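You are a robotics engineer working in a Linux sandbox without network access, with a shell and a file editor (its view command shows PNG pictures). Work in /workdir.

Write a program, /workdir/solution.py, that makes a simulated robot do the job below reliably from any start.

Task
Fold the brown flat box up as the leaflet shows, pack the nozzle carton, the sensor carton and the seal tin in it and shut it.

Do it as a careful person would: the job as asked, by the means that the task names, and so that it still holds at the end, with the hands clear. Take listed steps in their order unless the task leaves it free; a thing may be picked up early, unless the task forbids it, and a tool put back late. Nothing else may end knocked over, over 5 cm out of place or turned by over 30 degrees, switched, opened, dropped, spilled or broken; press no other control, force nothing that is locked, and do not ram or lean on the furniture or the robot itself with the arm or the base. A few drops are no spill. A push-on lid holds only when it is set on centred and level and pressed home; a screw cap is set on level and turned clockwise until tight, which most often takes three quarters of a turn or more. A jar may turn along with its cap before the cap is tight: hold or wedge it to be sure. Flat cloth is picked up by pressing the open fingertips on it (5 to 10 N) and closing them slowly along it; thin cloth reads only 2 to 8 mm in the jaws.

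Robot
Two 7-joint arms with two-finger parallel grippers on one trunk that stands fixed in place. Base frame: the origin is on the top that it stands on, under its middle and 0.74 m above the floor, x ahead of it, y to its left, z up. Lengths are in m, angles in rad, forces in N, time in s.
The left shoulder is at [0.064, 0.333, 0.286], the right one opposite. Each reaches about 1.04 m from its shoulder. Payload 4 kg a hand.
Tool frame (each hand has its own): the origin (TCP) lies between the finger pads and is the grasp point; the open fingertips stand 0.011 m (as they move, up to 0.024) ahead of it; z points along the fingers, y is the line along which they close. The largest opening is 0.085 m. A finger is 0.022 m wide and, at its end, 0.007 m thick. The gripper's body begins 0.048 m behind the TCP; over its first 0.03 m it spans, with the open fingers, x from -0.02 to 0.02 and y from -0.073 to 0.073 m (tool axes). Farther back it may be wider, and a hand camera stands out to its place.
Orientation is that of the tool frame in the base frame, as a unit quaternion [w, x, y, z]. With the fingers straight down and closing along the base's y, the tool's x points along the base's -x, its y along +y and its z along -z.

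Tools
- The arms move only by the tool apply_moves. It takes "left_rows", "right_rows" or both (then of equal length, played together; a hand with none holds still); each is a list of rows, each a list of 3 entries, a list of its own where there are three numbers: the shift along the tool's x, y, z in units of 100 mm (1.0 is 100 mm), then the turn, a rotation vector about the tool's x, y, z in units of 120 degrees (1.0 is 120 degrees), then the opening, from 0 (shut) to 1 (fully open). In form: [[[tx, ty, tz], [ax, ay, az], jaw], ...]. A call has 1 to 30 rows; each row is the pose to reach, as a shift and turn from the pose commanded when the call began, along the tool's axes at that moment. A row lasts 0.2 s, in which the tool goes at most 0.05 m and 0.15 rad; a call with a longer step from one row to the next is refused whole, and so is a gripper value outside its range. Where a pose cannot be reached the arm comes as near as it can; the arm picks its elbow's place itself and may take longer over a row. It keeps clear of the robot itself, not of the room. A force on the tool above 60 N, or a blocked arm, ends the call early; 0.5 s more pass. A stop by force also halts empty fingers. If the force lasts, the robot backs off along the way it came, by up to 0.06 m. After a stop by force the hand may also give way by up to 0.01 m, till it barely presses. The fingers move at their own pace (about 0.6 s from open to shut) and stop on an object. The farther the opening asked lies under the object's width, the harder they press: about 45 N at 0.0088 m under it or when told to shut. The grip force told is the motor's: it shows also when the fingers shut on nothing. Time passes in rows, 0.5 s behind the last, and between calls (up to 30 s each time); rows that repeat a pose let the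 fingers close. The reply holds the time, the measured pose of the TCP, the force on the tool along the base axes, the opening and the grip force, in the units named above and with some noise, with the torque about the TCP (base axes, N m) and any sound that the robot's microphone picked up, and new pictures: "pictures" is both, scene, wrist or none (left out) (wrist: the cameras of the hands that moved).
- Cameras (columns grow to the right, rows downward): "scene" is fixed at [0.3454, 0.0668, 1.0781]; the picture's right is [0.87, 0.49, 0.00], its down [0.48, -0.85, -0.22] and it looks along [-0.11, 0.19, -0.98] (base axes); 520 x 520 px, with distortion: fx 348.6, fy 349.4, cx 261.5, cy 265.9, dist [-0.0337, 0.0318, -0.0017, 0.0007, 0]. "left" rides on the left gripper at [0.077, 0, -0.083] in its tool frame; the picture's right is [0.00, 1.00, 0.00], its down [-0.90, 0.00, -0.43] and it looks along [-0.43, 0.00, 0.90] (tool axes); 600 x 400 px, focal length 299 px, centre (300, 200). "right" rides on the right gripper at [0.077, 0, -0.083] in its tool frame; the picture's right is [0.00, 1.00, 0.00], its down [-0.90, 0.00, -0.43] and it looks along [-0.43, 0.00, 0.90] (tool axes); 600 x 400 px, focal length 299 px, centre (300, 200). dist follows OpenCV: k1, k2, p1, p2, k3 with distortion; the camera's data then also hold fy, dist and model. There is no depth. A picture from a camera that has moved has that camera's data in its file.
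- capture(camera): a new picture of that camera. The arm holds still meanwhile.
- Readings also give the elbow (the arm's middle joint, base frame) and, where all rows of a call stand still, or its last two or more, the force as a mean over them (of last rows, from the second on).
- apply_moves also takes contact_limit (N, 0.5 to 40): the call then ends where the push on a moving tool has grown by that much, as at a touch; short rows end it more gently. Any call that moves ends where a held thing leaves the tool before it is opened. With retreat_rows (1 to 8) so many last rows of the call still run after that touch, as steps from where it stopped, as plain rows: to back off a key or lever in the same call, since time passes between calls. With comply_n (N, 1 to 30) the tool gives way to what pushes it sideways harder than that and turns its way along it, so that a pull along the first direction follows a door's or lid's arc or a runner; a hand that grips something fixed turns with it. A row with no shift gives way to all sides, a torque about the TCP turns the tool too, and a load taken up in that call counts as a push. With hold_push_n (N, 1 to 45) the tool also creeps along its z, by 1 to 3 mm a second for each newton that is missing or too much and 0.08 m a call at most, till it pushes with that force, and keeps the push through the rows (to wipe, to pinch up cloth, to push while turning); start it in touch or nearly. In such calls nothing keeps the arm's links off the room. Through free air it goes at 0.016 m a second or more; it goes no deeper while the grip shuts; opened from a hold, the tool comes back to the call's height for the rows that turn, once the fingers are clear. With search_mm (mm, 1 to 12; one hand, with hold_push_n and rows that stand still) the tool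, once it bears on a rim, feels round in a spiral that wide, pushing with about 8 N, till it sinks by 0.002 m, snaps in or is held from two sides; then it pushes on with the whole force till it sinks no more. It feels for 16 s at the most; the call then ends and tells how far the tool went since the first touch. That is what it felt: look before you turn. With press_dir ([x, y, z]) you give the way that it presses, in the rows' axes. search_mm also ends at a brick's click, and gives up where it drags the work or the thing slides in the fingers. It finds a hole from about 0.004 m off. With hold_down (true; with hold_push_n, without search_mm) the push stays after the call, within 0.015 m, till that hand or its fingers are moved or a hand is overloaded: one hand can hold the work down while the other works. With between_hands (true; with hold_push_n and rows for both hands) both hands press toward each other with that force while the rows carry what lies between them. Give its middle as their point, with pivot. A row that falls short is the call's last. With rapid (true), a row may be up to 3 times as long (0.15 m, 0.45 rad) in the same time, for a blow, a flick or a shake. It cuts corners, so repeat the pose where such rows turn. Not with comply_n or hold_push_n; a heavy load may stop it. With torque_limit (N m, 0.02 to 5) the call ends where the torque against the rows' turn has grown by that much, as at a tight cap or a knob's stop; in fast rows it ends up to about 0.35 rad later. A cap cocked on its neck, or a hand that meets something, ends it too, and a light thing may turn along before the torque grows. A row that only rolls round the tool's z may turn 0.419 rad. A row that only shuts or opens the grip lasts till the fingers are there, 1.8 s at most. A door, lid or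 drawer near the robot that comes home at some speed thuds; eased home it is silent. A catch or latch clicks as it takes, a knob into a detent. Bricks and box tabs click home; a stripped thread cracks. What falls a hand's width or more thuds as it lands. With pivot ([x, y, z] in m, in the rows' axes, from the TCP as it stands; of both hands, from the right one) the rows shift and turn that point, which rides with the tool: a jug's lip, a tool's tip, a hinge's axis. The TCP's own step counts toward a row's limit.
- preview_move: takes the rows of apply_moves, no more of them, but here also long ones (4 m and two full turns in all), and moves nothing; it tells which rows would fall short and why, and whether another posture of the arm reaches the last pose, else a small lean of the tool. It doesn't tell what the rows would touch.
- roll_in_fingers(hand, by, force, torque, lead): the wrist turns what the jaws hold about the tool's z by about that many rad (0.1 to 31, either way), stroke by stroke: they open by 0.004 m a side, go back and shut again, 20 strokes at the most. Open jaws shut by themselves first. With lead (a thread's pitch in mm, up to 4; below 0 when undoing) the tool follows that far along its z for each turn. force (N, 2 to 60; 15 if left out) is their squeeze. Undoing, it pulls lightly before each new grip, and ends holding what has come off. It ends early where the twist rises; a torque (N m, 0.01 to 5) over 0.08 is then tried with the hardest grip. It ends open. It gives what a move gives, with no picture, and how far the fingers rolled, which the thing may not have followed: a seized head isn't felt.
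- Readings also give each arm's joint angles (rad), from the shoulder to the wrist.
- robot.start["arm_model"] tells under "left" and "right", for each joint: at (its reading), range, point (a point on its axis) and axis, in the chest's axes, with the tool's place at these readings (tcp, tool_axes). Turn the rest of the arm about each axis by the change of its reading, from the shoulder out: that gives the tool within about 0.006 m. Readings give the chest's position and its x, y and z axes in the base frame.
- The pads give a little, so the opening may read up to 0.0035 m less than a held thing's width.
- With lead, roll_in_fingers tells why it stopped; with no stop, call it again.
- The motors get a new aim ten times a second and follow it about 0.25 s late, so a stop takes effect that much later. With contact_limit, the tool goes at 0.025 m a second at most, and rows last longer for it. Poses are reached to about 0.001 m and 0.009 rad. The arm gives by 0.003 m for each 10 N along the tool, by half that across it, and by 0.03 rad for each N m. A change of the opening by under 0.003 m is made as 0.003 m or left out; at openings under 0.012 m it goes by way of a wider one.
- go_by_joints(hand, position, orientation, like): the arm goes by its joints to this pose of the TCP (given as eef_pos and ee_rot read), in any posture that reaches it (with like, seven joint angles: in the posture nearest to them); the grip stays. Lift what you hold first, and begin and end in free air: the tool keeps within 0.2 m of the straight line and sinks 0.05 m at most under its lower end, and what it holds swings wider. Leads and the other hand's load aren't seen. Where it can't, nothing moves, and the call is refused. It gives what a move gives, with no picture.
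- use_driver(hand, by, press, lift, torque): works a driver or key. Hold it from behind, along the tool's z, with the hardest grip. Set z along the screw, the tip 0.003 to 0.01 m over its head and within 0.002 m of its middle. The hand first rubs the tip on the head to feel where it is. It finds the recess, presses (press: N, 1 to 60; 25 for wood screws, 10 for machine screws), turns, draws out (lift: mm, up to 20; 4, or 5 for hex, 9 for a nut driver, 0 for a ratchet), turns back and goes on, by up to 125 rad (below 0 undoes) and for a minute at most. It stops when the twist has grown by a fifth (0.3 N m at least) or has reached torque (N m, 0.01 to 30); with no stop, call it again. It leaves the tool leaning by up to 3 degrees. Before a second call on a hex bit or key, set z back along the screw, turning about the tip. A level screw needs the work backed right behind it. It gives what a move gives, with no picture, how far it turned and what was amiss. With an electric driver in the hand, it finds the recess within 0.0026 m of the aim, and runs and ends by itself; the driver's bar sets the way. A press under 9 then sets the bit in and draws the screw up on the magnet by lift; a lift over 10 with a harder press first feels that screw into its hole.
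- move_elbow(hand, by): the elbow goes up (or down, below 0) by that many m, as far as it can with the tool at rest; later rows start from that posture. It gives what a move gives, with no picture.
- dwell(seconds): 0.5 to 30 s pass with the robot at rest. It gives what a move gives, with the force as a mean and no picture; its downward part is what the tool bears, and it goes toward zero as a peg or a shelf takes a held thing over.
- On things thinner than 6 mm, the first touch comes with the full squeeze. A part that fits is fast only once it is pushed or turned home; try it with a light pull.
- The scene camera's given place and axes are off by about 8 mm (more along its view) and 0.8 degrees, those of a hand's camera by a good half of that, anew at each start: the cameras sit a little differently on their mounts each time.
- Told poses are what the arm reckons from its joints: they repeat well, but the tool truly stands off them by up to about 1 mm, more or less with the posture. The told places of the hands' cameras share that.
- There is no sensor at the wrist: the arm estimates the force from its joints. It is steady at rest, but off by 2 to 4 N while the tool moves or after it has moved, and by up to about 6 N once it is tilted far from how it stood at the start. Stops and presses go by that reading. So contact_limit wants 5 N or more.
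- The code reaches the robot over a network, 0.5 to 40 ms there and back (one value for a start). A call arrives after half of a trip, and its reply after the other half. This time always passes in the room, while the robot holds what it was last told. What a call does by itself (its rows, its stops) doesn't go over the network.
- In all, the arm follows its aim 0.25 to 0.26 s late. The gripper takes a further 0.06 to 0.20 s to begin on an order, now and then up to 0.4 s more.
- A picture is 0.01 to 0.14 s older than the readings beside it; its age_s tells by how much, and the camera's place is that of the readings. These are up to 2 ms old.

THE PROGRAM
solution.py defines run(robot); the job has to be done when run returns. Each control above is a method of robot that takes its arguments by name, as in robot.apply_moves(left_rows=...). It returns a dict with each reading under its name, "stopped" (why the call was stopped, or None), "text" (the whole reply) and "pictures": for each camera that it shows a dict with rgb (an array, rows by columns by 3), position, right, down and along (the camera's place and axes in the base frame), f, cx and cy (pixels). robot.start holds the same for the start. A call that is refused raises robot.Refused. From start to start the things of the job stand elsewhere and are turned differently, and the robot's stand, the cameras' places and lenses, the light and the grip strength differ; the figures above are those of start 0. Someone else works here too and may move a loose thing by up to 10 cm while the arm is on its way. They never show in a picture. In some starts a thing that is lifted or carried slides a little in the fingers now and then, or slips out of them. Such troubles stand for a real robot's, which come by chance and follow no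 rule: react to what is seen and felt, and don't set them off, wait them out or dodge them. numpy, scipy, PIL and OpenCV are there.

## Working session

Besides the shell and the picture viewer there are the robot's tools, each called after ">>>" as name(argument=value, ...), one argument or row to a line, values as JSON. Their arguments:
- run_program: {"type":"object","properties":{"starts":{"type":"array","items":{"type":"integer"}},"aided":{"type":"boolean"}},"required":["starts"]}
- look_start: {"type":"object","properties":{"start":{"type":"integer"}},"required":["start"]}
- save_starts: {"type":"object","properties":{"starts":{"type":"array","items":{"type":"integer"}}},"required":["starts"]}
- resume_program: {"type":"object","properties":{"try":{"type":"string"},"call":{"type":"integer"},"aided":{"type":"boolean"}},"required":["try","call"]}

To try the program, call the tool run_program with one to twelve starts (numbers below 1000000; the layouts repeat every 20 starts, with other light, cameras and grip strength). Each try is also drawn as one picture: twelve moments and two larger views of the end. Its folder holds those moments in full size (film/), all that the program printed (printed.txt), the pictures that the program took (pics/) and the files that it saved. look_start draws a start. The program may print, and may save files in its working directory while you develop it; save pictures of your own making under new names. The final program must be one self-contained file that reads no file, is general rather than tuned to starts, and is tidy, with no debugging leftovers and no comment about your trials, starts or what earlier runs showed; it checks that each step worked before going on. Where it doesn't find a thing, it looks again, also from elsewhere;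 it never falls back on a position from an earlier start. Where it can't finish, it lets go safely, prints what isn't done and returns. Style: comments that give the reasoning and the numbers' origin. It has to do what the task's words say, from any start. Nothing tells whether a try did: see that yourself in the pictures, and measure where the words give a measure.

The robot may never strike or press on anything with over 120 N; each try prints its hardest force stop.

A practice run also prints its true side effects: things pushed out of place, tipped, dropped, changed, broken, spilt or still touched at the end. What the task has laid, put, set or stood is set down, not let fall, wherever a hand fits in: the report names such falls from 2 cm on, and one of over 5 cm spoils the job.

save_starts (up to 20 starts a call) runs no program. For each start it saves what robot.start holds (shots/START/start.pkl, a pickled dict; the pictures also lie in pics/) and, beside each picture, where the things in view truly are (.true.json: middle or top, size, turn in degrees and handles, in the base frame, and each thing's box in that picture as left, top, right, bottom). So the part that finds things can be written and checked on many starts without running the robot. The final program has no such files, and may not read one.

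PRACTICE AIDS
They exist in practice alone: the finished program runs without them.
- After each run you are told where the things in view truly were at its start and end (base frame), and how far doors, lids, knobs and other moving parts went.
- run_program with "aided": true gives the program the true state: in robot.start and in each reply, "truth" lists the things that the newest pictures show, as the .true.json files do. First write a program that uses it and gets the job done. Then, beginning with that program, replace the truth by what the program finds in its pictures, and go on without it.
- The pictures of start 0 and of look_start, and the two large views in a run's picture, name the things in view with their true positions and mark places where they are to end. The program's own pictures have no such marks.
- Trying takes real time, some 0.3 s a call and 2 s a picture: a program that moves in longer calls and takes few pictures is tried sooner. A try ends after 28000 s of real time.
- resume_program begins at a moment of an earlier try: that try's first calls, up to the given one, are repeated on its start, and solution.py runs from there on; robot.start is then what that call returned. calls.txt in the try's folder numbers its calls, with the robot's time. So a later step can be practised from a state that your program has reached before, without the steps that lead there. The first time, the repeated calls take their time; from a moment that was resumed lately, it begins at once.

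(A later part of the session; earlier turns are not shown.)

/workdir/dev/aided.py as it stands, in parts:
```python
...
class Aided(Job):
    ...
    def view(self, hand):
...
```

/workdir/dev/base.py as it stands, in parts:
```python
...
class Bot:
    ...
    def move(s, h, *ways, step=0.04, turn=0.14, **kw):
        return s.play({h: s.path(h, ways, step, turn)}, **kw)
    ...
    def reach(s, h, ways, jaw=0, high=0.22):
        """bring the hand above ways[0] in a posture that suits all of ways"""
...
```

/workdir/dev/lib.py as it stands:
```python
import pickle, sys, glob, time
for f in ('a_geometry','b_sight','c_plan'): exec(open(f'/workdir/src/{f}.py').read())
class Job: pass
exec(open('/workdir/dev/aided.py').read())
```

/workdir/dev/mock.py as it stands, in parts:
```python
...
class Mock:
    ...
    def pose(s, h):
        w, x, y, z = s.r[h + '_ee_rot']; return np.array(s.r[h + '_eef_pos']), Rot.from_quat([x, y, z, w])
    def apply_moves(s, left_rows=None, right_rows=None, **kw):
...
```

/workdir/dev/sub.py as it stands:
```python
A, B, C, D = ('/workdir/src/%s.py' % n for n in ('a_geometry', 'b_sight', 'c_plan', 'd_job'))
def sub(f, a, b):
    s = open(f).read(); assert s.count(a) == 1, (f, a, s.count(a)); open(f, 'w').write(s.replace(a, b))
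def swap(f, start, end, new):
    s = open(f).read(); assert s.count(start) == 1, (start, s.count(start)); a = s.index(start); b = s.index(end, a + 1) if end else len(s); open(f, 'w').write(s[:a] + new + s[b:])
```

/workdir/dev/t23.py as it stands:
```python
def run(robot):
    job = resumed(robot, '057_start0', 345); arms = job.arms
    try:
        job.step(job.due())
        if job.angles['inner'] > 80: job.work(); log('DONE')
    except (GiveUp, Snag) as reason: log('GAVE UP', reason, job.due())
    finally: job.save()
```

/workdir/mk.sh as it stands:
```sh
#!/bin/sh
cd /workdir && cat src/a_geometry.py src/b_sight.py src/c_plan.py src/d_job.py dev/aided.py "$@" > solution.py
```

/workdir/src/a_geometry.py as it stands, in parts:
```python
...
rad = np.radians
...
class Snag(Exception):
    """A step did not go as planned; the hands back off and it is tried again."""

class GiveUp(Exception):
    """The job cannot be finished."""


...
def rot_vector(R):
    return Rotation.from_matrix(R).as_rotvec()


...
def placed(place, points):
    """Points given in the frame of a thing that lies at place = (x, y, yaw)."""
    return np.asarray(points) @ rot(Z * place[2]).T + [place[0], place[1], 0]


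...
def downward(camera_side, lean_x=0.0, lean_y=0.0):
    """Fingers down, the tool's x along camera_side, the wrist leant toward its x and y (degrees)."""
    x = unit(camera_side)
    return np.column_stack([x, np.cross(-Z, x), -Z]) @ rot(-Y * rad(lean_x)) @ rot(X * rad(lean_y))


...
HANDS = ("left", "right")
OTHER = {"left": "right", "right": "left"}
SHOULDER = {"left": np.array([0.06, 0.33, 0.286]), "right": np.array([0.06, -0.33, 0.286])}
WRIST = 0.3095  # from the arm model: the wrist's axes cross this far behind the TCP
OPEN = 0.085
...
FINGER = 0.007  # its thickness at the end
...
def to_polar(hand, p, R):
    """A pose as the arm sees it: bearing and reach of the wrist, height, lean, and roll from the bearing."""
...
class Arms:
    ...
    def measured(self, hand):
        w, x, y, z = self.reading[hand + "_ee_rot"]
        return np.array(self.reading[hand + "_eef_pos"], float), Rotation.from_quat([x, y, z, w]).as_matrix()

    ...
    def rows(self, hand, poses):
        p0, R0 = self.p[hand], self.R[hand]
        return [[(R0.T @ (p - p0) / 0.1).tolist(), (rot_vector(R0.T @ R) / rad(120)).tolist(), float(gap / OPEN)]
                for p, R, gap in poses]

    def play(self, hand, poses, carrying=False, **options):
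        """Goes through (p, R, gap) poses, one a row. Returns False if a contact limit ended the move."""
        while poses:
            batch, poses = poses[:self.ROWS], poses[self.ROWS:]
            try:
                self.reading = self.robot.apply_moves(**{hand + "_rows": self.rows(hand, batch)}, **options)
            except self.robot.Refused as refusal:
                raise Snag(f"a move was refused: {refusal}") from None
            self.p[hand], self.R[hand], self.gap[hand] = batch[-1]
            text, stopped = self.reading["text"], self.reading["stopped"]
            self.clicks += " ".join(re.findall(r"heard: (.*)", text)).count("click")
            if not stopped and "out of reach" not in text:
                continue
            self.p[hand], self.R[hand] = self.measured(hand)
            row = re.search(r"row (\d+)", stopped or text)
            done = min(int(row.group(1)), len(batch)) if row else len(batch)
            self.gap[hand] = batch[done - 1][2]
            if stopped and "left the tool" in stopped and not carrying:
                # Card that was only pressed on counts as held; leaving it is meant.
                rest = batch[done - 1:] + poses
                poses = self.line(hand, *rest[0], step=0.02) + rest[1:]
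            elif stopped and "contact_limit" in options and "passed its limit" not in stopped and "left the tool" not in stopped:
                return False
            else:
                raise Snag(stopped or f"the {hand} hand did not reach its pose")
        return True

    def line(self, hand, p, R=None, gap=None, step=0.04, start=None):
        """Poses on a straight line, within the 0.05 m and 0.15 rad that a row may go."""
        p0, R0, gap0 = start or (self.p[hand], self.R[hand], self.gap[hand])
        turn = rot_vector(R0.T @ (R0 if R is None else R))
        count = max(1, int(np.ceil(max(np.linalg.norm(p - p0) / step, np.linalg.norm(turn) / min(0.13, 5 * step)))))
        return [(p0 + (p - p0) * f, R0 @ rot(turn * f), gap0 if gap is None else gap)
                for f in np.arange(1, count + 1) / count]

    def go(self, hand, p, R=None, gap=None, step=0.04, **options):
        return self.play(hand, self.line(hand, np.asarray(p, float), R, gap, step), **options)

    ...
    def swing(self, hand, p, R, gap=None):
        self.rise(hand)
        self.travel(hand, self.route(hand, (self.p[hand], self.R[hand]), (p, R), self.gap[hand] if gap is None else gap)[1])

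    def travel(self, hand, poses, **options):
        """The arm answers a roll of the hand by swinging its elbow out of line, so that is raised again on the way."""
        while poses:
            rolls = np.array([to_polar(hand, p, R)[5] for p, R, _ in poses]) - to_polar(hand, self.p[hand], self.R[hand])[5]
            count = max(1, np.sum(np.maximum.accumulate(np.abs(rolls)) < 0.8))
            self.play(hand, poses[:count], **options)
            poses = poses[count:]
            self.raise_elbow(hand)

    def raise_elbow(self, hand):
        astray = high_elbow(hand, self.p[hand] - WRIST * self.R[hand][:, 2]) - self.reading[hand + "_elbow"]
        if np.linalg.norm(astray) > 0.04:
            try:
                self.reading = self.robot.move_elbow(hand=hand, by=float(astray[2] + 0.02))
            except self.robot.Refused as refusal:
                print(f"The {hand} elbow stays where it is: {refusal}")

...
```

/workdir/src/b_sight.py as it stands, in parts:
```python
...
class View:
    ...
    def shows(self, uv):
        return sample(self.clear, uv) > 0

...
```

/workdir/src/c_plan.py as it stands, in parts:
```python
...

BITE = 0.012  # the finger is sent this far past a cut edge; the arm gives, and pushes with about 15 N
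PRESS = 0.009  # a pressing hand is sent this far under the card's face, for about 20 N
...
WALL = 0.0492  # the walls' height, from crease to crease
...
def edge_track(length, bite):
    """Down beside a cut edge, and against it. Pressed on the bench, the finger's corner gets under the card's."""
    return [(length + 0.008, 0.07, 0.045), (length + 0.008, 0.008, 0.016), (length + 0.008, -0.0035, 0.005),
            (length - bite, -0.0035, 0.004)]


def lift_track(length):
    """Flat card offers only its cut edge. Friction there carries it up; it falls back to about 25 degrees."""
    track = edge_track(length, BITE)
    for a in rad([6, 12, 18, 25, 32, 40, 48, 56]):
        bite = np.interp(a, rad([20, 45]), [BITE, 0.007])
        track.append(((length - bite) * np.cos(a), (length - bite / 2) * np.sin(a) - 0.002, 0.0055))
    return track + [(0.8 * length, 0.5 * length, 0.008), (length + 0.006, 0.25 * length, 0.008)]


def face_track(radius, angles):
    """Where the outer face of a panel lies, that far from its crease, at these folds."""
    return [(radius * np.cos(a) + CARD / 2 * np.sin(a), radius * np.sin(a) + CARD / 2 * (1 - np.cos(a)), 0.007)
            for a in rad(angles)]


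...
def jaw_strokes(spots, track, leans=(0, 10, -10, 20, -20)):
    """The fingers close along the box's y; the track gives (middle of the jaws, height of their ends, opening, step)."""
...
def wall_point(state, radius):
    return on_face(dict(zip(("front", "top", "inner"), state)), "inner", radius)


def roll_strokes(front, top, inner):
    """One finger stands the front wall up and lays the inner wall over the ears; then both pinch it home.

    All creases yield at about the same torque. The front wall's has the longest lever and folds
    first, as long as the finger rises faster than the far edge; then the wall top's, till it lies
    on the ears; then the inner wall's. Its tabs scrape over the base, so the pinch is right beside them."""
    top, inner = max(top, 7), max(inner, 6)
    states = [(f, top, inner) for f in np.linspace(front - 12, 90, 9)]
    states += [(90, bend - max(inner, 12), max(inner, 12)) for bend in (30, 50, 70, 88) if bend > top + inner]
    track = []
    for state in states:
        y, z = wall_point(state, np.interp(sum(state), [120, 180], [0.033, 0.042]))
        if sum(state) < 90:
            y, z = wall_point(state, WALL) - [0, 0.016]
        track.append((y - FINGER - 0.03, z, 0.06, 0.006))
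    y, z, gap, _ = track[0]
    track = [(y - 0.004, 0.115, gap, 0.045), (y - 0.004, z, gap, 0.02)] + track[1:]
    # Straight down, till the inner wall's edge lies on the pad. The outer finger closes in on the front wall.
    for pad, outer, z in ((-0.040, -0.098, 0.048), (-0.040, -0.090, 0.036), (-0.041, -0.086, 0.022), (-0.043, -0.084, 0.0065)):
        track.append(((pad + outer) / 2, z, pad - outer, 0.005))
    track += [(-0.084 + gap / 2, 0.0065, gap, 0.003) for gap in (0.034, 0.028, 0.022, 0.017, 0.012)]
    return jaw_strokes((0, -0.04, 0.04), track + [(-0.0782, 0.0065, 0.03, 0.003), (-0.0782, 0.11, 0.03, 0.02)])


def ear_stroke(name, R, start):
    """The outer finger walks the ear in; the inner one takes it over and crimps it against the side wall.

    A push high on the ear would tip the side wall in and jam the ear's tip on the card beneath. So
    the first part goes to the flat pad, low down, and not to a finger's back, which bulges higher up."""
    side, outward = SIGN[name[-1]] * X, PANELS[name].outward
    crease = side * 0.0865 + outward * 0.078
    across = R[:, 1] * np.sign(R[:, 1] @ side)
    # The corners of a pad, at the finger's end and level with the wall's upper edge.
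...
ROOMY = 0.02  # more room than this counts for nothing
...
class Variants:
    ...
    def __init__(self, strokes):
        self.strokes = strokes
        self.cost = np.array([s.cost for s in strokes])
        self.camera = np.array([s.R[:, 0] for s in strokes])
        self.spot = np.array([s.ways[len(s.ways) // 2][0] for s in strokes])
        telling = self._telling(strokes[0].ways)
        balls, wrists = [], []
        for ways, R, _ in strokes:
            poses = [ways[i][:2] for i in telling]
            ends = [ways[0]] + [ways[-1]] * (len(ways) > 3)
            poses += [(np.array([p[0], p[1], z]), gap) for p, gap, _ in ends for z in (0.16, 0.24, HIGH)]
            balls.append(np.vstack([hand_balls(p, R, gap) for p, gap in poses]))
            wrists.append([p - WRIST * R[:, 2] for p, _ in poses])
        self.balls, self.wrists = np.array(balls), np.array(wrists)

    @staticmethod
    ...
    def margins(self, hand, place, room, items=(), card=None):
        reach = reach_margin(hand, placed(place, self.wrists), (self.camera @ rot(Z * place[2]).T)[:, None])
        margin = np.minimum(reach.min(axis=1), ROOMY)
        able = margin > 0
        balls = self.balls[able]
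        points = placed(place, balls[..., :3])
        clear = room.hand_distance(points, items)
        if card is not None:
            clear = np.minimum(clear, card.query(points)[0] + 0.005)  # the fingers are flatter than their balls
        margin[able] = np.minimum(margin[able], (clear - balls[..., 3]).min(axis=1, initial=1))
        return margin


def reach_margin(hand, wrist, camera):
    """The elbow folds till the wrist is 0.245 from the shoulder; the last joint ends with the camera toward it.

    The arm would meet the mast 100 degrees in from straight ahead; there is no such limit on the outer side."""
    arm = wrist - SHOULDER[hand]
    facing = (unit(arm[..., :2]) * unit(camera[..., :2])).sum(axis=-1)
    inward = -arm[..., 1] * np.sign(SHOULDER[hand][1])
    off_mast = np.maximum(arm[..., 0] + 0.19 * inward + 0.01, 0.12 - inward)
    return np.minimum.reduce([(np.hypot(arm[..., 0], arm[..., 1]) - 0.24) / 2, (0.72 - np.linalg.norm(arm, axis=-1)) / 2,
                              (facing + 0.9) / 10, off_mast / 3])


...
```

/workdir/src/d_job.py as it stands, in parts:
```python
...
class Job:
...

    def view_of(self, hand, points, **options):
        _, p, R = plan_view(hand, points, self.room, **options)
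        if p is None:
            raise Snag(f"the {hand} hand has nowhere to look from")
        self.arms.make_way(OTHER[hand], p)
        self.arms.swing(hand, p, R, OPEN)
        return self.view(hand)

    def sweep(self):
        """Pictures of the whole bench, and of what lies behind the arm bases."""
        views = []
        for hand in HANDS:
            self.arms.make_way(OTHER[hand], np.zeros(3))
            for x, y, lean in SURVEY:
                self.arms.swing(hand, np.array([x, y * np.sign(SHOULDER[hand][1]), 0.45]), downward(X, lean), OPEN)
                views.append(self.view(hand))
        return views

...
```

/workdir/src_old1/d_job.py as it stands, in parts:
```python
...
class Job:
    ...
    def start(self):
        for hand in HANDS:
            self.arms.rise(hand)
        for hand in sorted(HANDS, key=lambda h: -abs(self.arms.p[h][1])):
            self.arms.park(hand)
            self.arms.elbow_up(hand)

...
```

```bash
cd /workdir; python3 - <<'E'
import pickle, numpy as np
exec(open('/workdir/dev/lib.py').read())
for run,a,b,h in (('057_start11',57,66,'left'),('057_start15',208,214,'right')):
    T = pickle.load(open('/workdir/runs/%s/trace.pkl'%run,'rb'))
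    for t in T:
        if a<=t['n']<=b and h+'_eef_pos' in t:
            w,x,y,z=t[h+'_ee_rot']; R=Rotation.from_quat([x,y,z,w]).as_matrix(); p=np.array(t[h+'_eef_pos'])
            print(t['n'], t['k'][:5], [k[:1] for k in t['kw']], p, to_polar(h,p,R).round(2), t[h+'_joint angles'], t[h+'_elbow'])
    for t in T:
        if t['n'] in (65,213) and 'reach' in t['text']: print([l for l in t['text'].split('\n') if 'reach' in l])
S=pickle.load(open('/workdir/shots/11/start.pkl','rb')); print({h:[j['range'] for j in S['arm_model'][h]['joints']] if 'joints' in S['arm_model'][h] else S['arm_model'][h].keys() for h in HANDS})
E
```

```text
57 apply ['l'] [0.1689 0.1032 0.3202] [-1.03  0.3   0.32 -0.07  0.16  0.05] [0.452, 0.009, -0.576, 1.827, -0.068, 1.47, -0.035] [0.0632, 0.336, 0.7069]
58 apply ['l'] [0.1565 0.1036 0.3199] [-1.03  0.32  0.32 -0.11  0.24  0.43] [0.478, 0.061, -0.579, 1.801, -0.082, 1.527, -0.447] [0.0829, 0.3251, 0.7059]
60 apply ['l'] [0.2783 0.3884 0.32  ] [ 0.36  0.29  0.32 -0.07  0.23  1.2 ] [-0.23, -0.023, 0.134, 1.869, -0.07, 1.522, -1.185] [0.05, 0.333, 0.7071]
61 apply ['l'] [0.0342 0.5346 0.3194] [ 1.75  0.27  0.32 -0.04  0.22  1.97] [-0.913, -0.127, 0.75, 1.932, 0.03, 1.517, -2.072] [0.024, 0.2962, 0.7041]
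62 move_ ['h', 'b'] [0.0344 0.5347 0.3194] [ 1.75  0.27  0.32 -0.03  0.22  1.97] [-0.911, -0.126, 0.75, 1.932, 0.03, 1.517, -2.072] [0.0248, 0.2961, 0.7039]
63 apply ['l'] [-0.1265  0.3304  0.3198] [ 3.14  0.25  0.32 -0.    0.21  2.73] [-2.107, -0.237, 0.831, 1.976, 0.126, 1.536, -2.986] [0.1021, 0.2451, 0.6961]
64 move_ ['h', 'b'] [-0.1265  0.3303  0.3197] [3.14 0.25 0.32 0.   0.21 2.74] [-2.311, -0.192, 0.689, 1.972, 0.089, 1.529, -2.909] [0.1071, 0.2691, 0.7]
65 apply ['l'] [-0.1025  0.2498  0.3196] [3.59 0.25 0.32 0.01 0.21 2.96] [-3.054, -0.168, 0.45, 1.979, 0.059, 1.527, -3.065] [0.127, 0.3182, 0.7012]
66 apply ['r'] [-0.1026  0.25    0.3197] [3.59 0.25 0.32 0.01 0.21 2.96] [-3.053, -0.168, 0.45, 1.979, 0.059, 1.527, -3.065] [0.127, 0.3182, 0.7012]
['left hand out of reach, approached as far as the arm can: row 6 (row 6: joint 1, 7 at its end (1 is at the shoulder); short by 0.015 m and 0.14 rad)']
208 apply ['r'] [ 0.2776 -0.1603  0.3207] [ 0.66  0.28  0.32 -0.    0.   -1.31] [1.037, -0.082, 0.347, 1.89, 0.028, 1.332, -1.344] [0.0481, -0.3611, 0.705]
209 apply ['r'] [ 0.1962 -0.075   0.3216] [ 1.08  0.29  0.32  0.   -0.   -0.55] [1.229, -0.042, 0.148, 1.855, 0.005, 1.33, -0.552] [0.059, -0.3482, 0.7059]
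210 apply ['r'] [0.1156 0.0108 0.3213] [1.41 0.35 0.32 0.   0.   0.21] [1.468, 0.096, 0.072, 1.71, -0.01, 1.34, 0.218] [0.07, -0.2901, 0.705]
211 apply ['r'] [0.1067 0.0201 0.3218] [1.43 0.35 0.32 0.01 0.   0.29] [1.471, 0.113, 0.049, 1.691, -0.014, 1.339, 0.304] [0.0699, -0.2831, 0.7041]
213 apply ['r'] [0.1053 0.0196 0.0537] [1.44 0.35 0.05 0.   0.   0.29] [1.45, 0.541, 0.023, 2.15, -0.037, 0.454, 0.325] [0.0909, -0.1152, 0.6458]
214 apply ['r'] [0.1055 0.02   0.054 ] [1.44 0.35 0.05 0.   0.   0.29] [1.45, 0.541, 0.023, 2.149, -0.037, 0.456, 0.325] [0.0909, -0.1152, 0.6458]
["right hand out of reach, approached as far as the arm can: row 11 (row 11: the arm would meet the robot's body; short by 0.006 m and 0.0 rad)"]
{'left': dict_keys(['at', 'range', 'point', 'axis', 'slides', 'tcp', 'tool_axes']), 'right': dict_keys(['at', 'range', 'point', 'axis', 'slides', 'tcp', 'tool_axes'])}
```

```bash
cd /workdir; python3 - <<'E'
exec(open('/workdir/dev/sub.py').read())
sub(A, '''class GiveUp(Exception):''', '''class OutOfReach(Snag):
    """An arm fell short of a pose."""


class GiveUp(Exception):''')
swap(A, "    def play(self", "    def line(self", '''    def play(self, hand, poses, carrying=False, **options):
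        """Goes through (p, R, gap) poses, one a row. Returns False if a contact limit ended the move."""
        other = OTHER[hand]
        while poses:
            batch, poses = poses[:self.ROWS], poses[self.ROWS:]
            try:
                self.reading = self.robot.apply_moves(**{hand + "_rows": self.rows(hand, batch)}, **options)
            except self.robot.Refused as refusal:
                raise Snag(f"a move was refused: {refusal}") from None
            self.p[hand], self.R[hand], self.gap[hand] = batch[-1]
            text, stopped = self.reading["text"], self.reading["stopped"]
            self.clicks += " ".join(re.findall(r"heard: (.*)", text)).count("click")
            if not stopped and "out of reach" not in text:
                continue
            row = re.search(r"row (\\d+)", stopped or text)
            done = min(int(row.group(1)), len(batch)) if row else len(batch)
            self.p[hand], self.R[hand], self.gap[hand] = *self.measured(hand), batch[done - 1][2]
            if not stopped:
                raise OutOfReach(f"the {hand} hand did not reach its pose")
            # A stop leaves both hands where they are, and so also ends the other's push.
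            pushing = self.p[other], self.R[other]
            self.p[other], self.R[other] = self.measured(other)
            if "left the tool" in stopped and not carrying:
                # Card that was only pressed on counts as held; leaving it is meant.
                if np.linalg.norm(pushing[0] - self.p[other]) > 0.003:
                    self.go(other, *pushing, step=0.005)
                rest = batch[done - 1:] + poses
                poses = self.line(hand, *rest[0], step=0.02) + rest[1:]
            elif "contact_limit" in options and "passed its limit" not in stopped and "left the tool" not in stopped:
                return False
            else:
                raise Snag(stopped.split(";")[0])
        return True

''')
sub(A, '''            self.play(hand, poses[:count], **options)
            poses = poses[count:]
            self.raise_elbow(hand)
''', '''            self.play(hand, poses[:count], **options)
            poses = poses[count:]
            self.raise_elbow(hand)
        # Rows are steps from the pose last commanded, so a stop can leave an offset; in free air it shows.
        p, R = self.measured(hand)
        if np.linalg.norm(p - self.p[hand]) > 0.002 or np.linalg.norm(rot_vector(R.T @ self.R[hand])) > 0.015:
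            self.p[hand], self.R[hand] = p, R
''')
sub(C, "BITE = 0.012  # the finger is sent this far past a cut edge; the arm gives, and pushes with about 15 N", "BITE = 0.010  # the finger is sent this far past a cut edge; the arm gives, and pushes with about 13 N")
swap(C, "def lift_track(", "def face_track(", '''def lift_track(length):
    """Flat card offers only its cut edge, and friction there carries it up. It falls back to about 25 degrees.

    The finger may slip over the edge from 20 degrees on, so a short lift first makes room to get under it."""
    def arc(angles):
        bites = np.interp(angles, [20, 45], [BITE, 0.007])
        return [((length - bite) * np.cos(a), (length - bite / 2) * np.sin(a) - 0.002, 0.0055) for a, bite in zip(rad(angles), bites)]

    start = edge_track(length, BITE)
    return (start + arc([8, 16, 23]) + [(length + 0.005, 0.012, 0.008), (length + 0.005, -0.001, 0.008), (length - BITE, -0.001, 0.005)]
            + arc([8, 16, 24, 32, 40, 48, 56]) + [(0.8 * length, 0.5 * length, 0.008), (length + 0.006, 0.25 * length, 0.008)])


''')
swap(C, "def roll_strokes(", "def ear_stroke(", '''def roll_strokes(front, top, inner):
    """The fingers stand the front wall up and lay the inner wall over the ears; then they pinch it home.

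    All creases yield at about the same torque. The front wall's has the longest lever and folds
    first, as long as the fingers rise faster than the far edge; then the wall top's, till it lies
    on the ears; then the inner wall's. A lone finger curls when its back is pushed, so they stay shut till then."""
    top, inner = max(top, 7), max(inner, 6)
    states = [(f, top, inner) for f in np.linspace(front - 12, 90, 9)]
    states += [(90, bend - max(inner, 12), max(inner, 12)) for bend in (30, 50, 66, 82) if bend > top + inner]
    track = []
    for state in states:
        y, z = wall_point(state, np.interp(sum(state), [120, 180], [0.033, 0.039]))
        if sum(state) < 90:
            y, z = wall_point(state, WALL) - [0, 0.016]
        track.append((y - FINGER, z, 0.0, 0.006))
    (y, z, _, _), (pad, level, _, _) = track[0], track[-1]
    track = [(y - 0.005, 0.115, 0.0, 0.045), (y - 0.005, z, 0.0, 0.02)] + track[1:]
    track += [(pad - gap / 2, level, gap, 0.004) for gap in np.arange(0.014, 0.057, 0.007)]
    # Straight down, till the inner wall's edge lies on the pad. The outer finger closes in on the front wall.
    for pad, outer, z in ((-0.043, -0.098, 0.048), (-0.043, -0.090, 0.036), (-0.043, -0.086, 0.022), (-0.044, -0.084, 0.0065)):
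        track.append(((pad + outer) / 2, z, pad - outer, 0.005))
    return jaw_strokes((0, -0.04, 0.04), track + PINCH_HOME)


# The inner wall's tabs scrape over the base, so the pinch is right beside them.
PINCH_HOME = [(-0.084 + gap / 2, 0.0065, gap, 0.003) for gap in (0.034, 0.028, 0.022, 0.017, 0.012)]
PINCH_HOME += [(-0.0782, 0.0065, 0.03, 0.003), (-0.0782, 0.11, 0.03, 0.02)]


''')
sub(C, '''    The arm would meet the mast 100 degrees in from straight ahead; there is no such limit on the outer side."""''',
       '''    The arm would meet the mast 100 degrees in from straight ahead; the first joint ends 160 degrees out."""''')
sub(C, "0.12 - inward)", "-0.09 - inward)")
sub(C, '''        balls, wrists = [], []
        for ways, R, _ in strokes:''', '''        balls, wrists, tcps = [], [], []
        for ways, R, _ in strokes:''')
sub(C, '''            wrists.append([p - WRIST * R[:, 2] for p, _ in poses])
        self.balls, self.wrists = np.array(balls), np.array(wrists)
''', '''            tcps.append([p for p, _ in poses])
        self.balls, self.tcps = np.array(balls), np.array(tcps)
        self.wrists = self.tcps - WRIST * np.array([s.R[:, 2] for s in strokes])[:, None]
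''')
sub(C, "balls, wrists, tcps = [], [], []", "balls, tcps = [], []")
sub(C, '''        margin = np.minimum(reach.min(axis=1), ROOMY)
''', '''        # The robot's own guard keeps the TCP 0.075 off a line in the mast's front.
        x, y, z = np.moveaxis(placed(place, self.tcps), -1, 0)
        margin = np.minimum(np.minimum(reach, np.hypot(x - 0.046 + 0.25 * z, y) - 0.075).min(axis=1), ROOMY)
''')
sub(D, '''    def view_of(self, hand, points, **options):''', '''    def view_from(self, hand, p, R):
        try:
            self.arms.swing(hand, p, R, OPEN)
        except OutOfReach:
            print(f"The {hand} hand looks from as near as it gets.")
        return self.view(hand)

    def view_of(self, hand, points, **options):''')
sub(D, '''        self.arms.swing(hand, p, R, OPEN)
        return self.view(hand)

    def sweep''', '''        return self.view_from(hand, p, R)

    def sweep''')
sub(D, '''                self.arms.swing(hand, np.array([x, y * np.sign(SHOULDER[hand][1]), 0.45]), downward(X, lean), OPEN)
                views.append(self.view(hand))
''', '''                views.append(self.view_from(hand, np.array([x, y * np.sign(SHOULDER[hand][1]), 0.45]), downward(X, lean)))
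''')
E
./mk.sh dev/resume.py dev/t23.py
```

```text
(no output)
```

>>> resume_program(
  try="057_start0",
  call=345,
  aided=true,
)

```text
start 0: the program ran to its end; ended at 1328 s after 315 calls; force stops 0; side effects: none; picture: runs/062_start0/film.png
truly, at the start (base frame, m): brown flat box middle [0.106, 0.165, 0.002], turned 18.0 degrees; nozzle carton middle [0.138, -0.198, 0.01], turned -15.0 degrees; brown flat box inside top [0.105, 0.166, 0.003], turned 18.0 degrees; sensor carton middle [0.255, 0.532, 0.01], turned -88.0 degrees; seal tin middle [0.135, -0.084, 0.01], turned -75.0 degrees; brown flat box right front ear middle [0.245, 0.097, 0.002], turned to -0.0 degrees (shut 90.0, open 0.0); brown flat box inner wall middle [0.156, 0.011, 0.002], turned to 0.0 degrees (shut 90.0, open 0.0); brown flat box wall top middle [0.147, 0.037, 0.002], turned to -0.0 degrees (shut 90.0, open 0.0); brown flat box front wall middle [0.139, 0.064, 0.002], turned to -0.0 degrees (shut 90.0, open 0.0); brown flat box right side middle [0.211, 0.199, 0.002], turned to 0.0 degrees (shut 90.0, open 0.0); brown flat box right back ear middle [0.179, 0.3, 0.002], turned to 0.0 degrees (shut 90.0, open 0.0); brown flat box right lid wing middle [0.136, 0.396, 0.002], turned to 0.0 degrees (shut 90.0, open 0.0); brown flat box left front ear middle [0.034, 0.028, 0.002], turned to -0.0 degrees (shut 90.0, open 0.0)
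truly, at the end (base frame, m): brown flat box middle [0.232, -0.052, 0.002], turned 0.0 degrees; nozzle carton middle [0.201, -0.061, 0.013], turned -180.0 degrees; brown flat box inside top [0.232, -0.05, 0.003], turned 0.0 degrees; sensor carton middle [0.22, -0.004, 0.013], turned -178.0 degrees; seal tin middle [0.278, -0.061, 0.013], turned -120.0 degrees; brown flat box lid middle [0.232, -0.045, 0.052], turned to 91.3 degrees (shut 90.0, open 0.0); brown flat box right back ear middle [0.29, 0.026, 0.025], turned to 92.4 degrees (shut 90.0, open 0.0); brown flat box right lid wing middle [0.313, -0.048, 0.033], turned to 93.5 degrees (shut 90.0, open 0.0); brown flat box back wall middle [0.231, 0.031, 0.026], turned to 87.6 degrees (shut 90.0, open 0.0); brown flat box right side middle [0.318, -0.051, 0.026], turned to 91.2 degrees (shut 90.0, open 0.0); brown flat box left back ear middle [0.173, 0.025, 0.025], turned to 92.6 degrees (shut 90.0, open 0.0); brown flat box wall top middle [0.233, -0.13, 0.051], turned to 81.3 degrees (shut 90.0, open 0.0); brown flat box lid flap middle [0.233, -0.122, 0.033], turned to 88.2 degrees (shut 90.0, open 0.0); brown flat box left lid wing middle [0.151, -0.049, 0.033], turned to 94.2 degrees (shut 90.0, open 0.0); brown flat box inner wall middle [0.233, -0.126, 0.027], turned to 97.8 degrees (shut 90.0, open 0.0); brown flat box left side middle [0.146, -0.052, 0.026], turned to 91.4 degrees (shut 90.0, open 0.0)
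truly, parts that move: brown flat box right front ear turns from 90 (shut) to 0 (open) degrees: -0 at the start, -0 to 96.4 on the way, 89.6 at the end; brown flat box inner wall turns from 90 (shut) to 0 (open) degrees: 0 at the start, 0 to 109.2 on the way, 97.8 at the end; brown flat box wall top turns from 90 (shut) to 0 (open) degrees: -0 at the start, -0 to 93.9 on the way, 81.3 at the end; brown flat box front wall turns from 90 (shut) to 0 (open) degrees: -0 at the start, -0 to 90.3 on the way, 89.5 at the end; brown flat box right side turns from 90 (shut) to 0 (open) degrees: 0 at the start, 0 to 91.5 on the way, 91.2 at the end; brown flat box right back ear turns from 90 (shut) to 0 (open) degrees: 0 at the start, 0 to 92.6 on the way, 92.4 at the end; brown flat box right lid wing turns from 90 (shut) to 0 (open) degrees: 0 at the start, 0 to 159.8 on the way, 93.5 at the end; brown flat box left front ear turns from 90 (shut) to 0 (open) degrees: -0 at the start, -0 to 96.6 on the way, 89.6 at the end
#376 inner(r16) front=90 top=75 inner=104 fe+=90 fe-=90 
#386 seat top=81 inner=98  heard: click, click
#408 flap(l16) flap=64 
   !! #420 right hand : row 1 (row 1: the arm would meet the other arm; short by 0.006 m and 0.
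Looking again: the right hand did not reach its pose.
#431 wing-(r11)  
#458 wing+(l9) w+=94 
#479 wing-(r6)  
   !! #488 right hand : row 7 (row 7: the arm would meet the other arm; short by 0.011 m and 0.
Looking again: the right hand did not reach its pose.
#496 wing-(r4)  
#512 slide[230 -50   0]  
#536 wing-(r15) w-=94 
  ITEM off nozzle carton [-4.  1.  0.] 1
#565 NOZZ(l12)  
#581 SENS(l6)  
#606 SEAL(l11)  
#634 back(l11) back=23 flap=54 
#660 lid(l5) back=88 lid=91 flap=88 be-=93 
DONE
```

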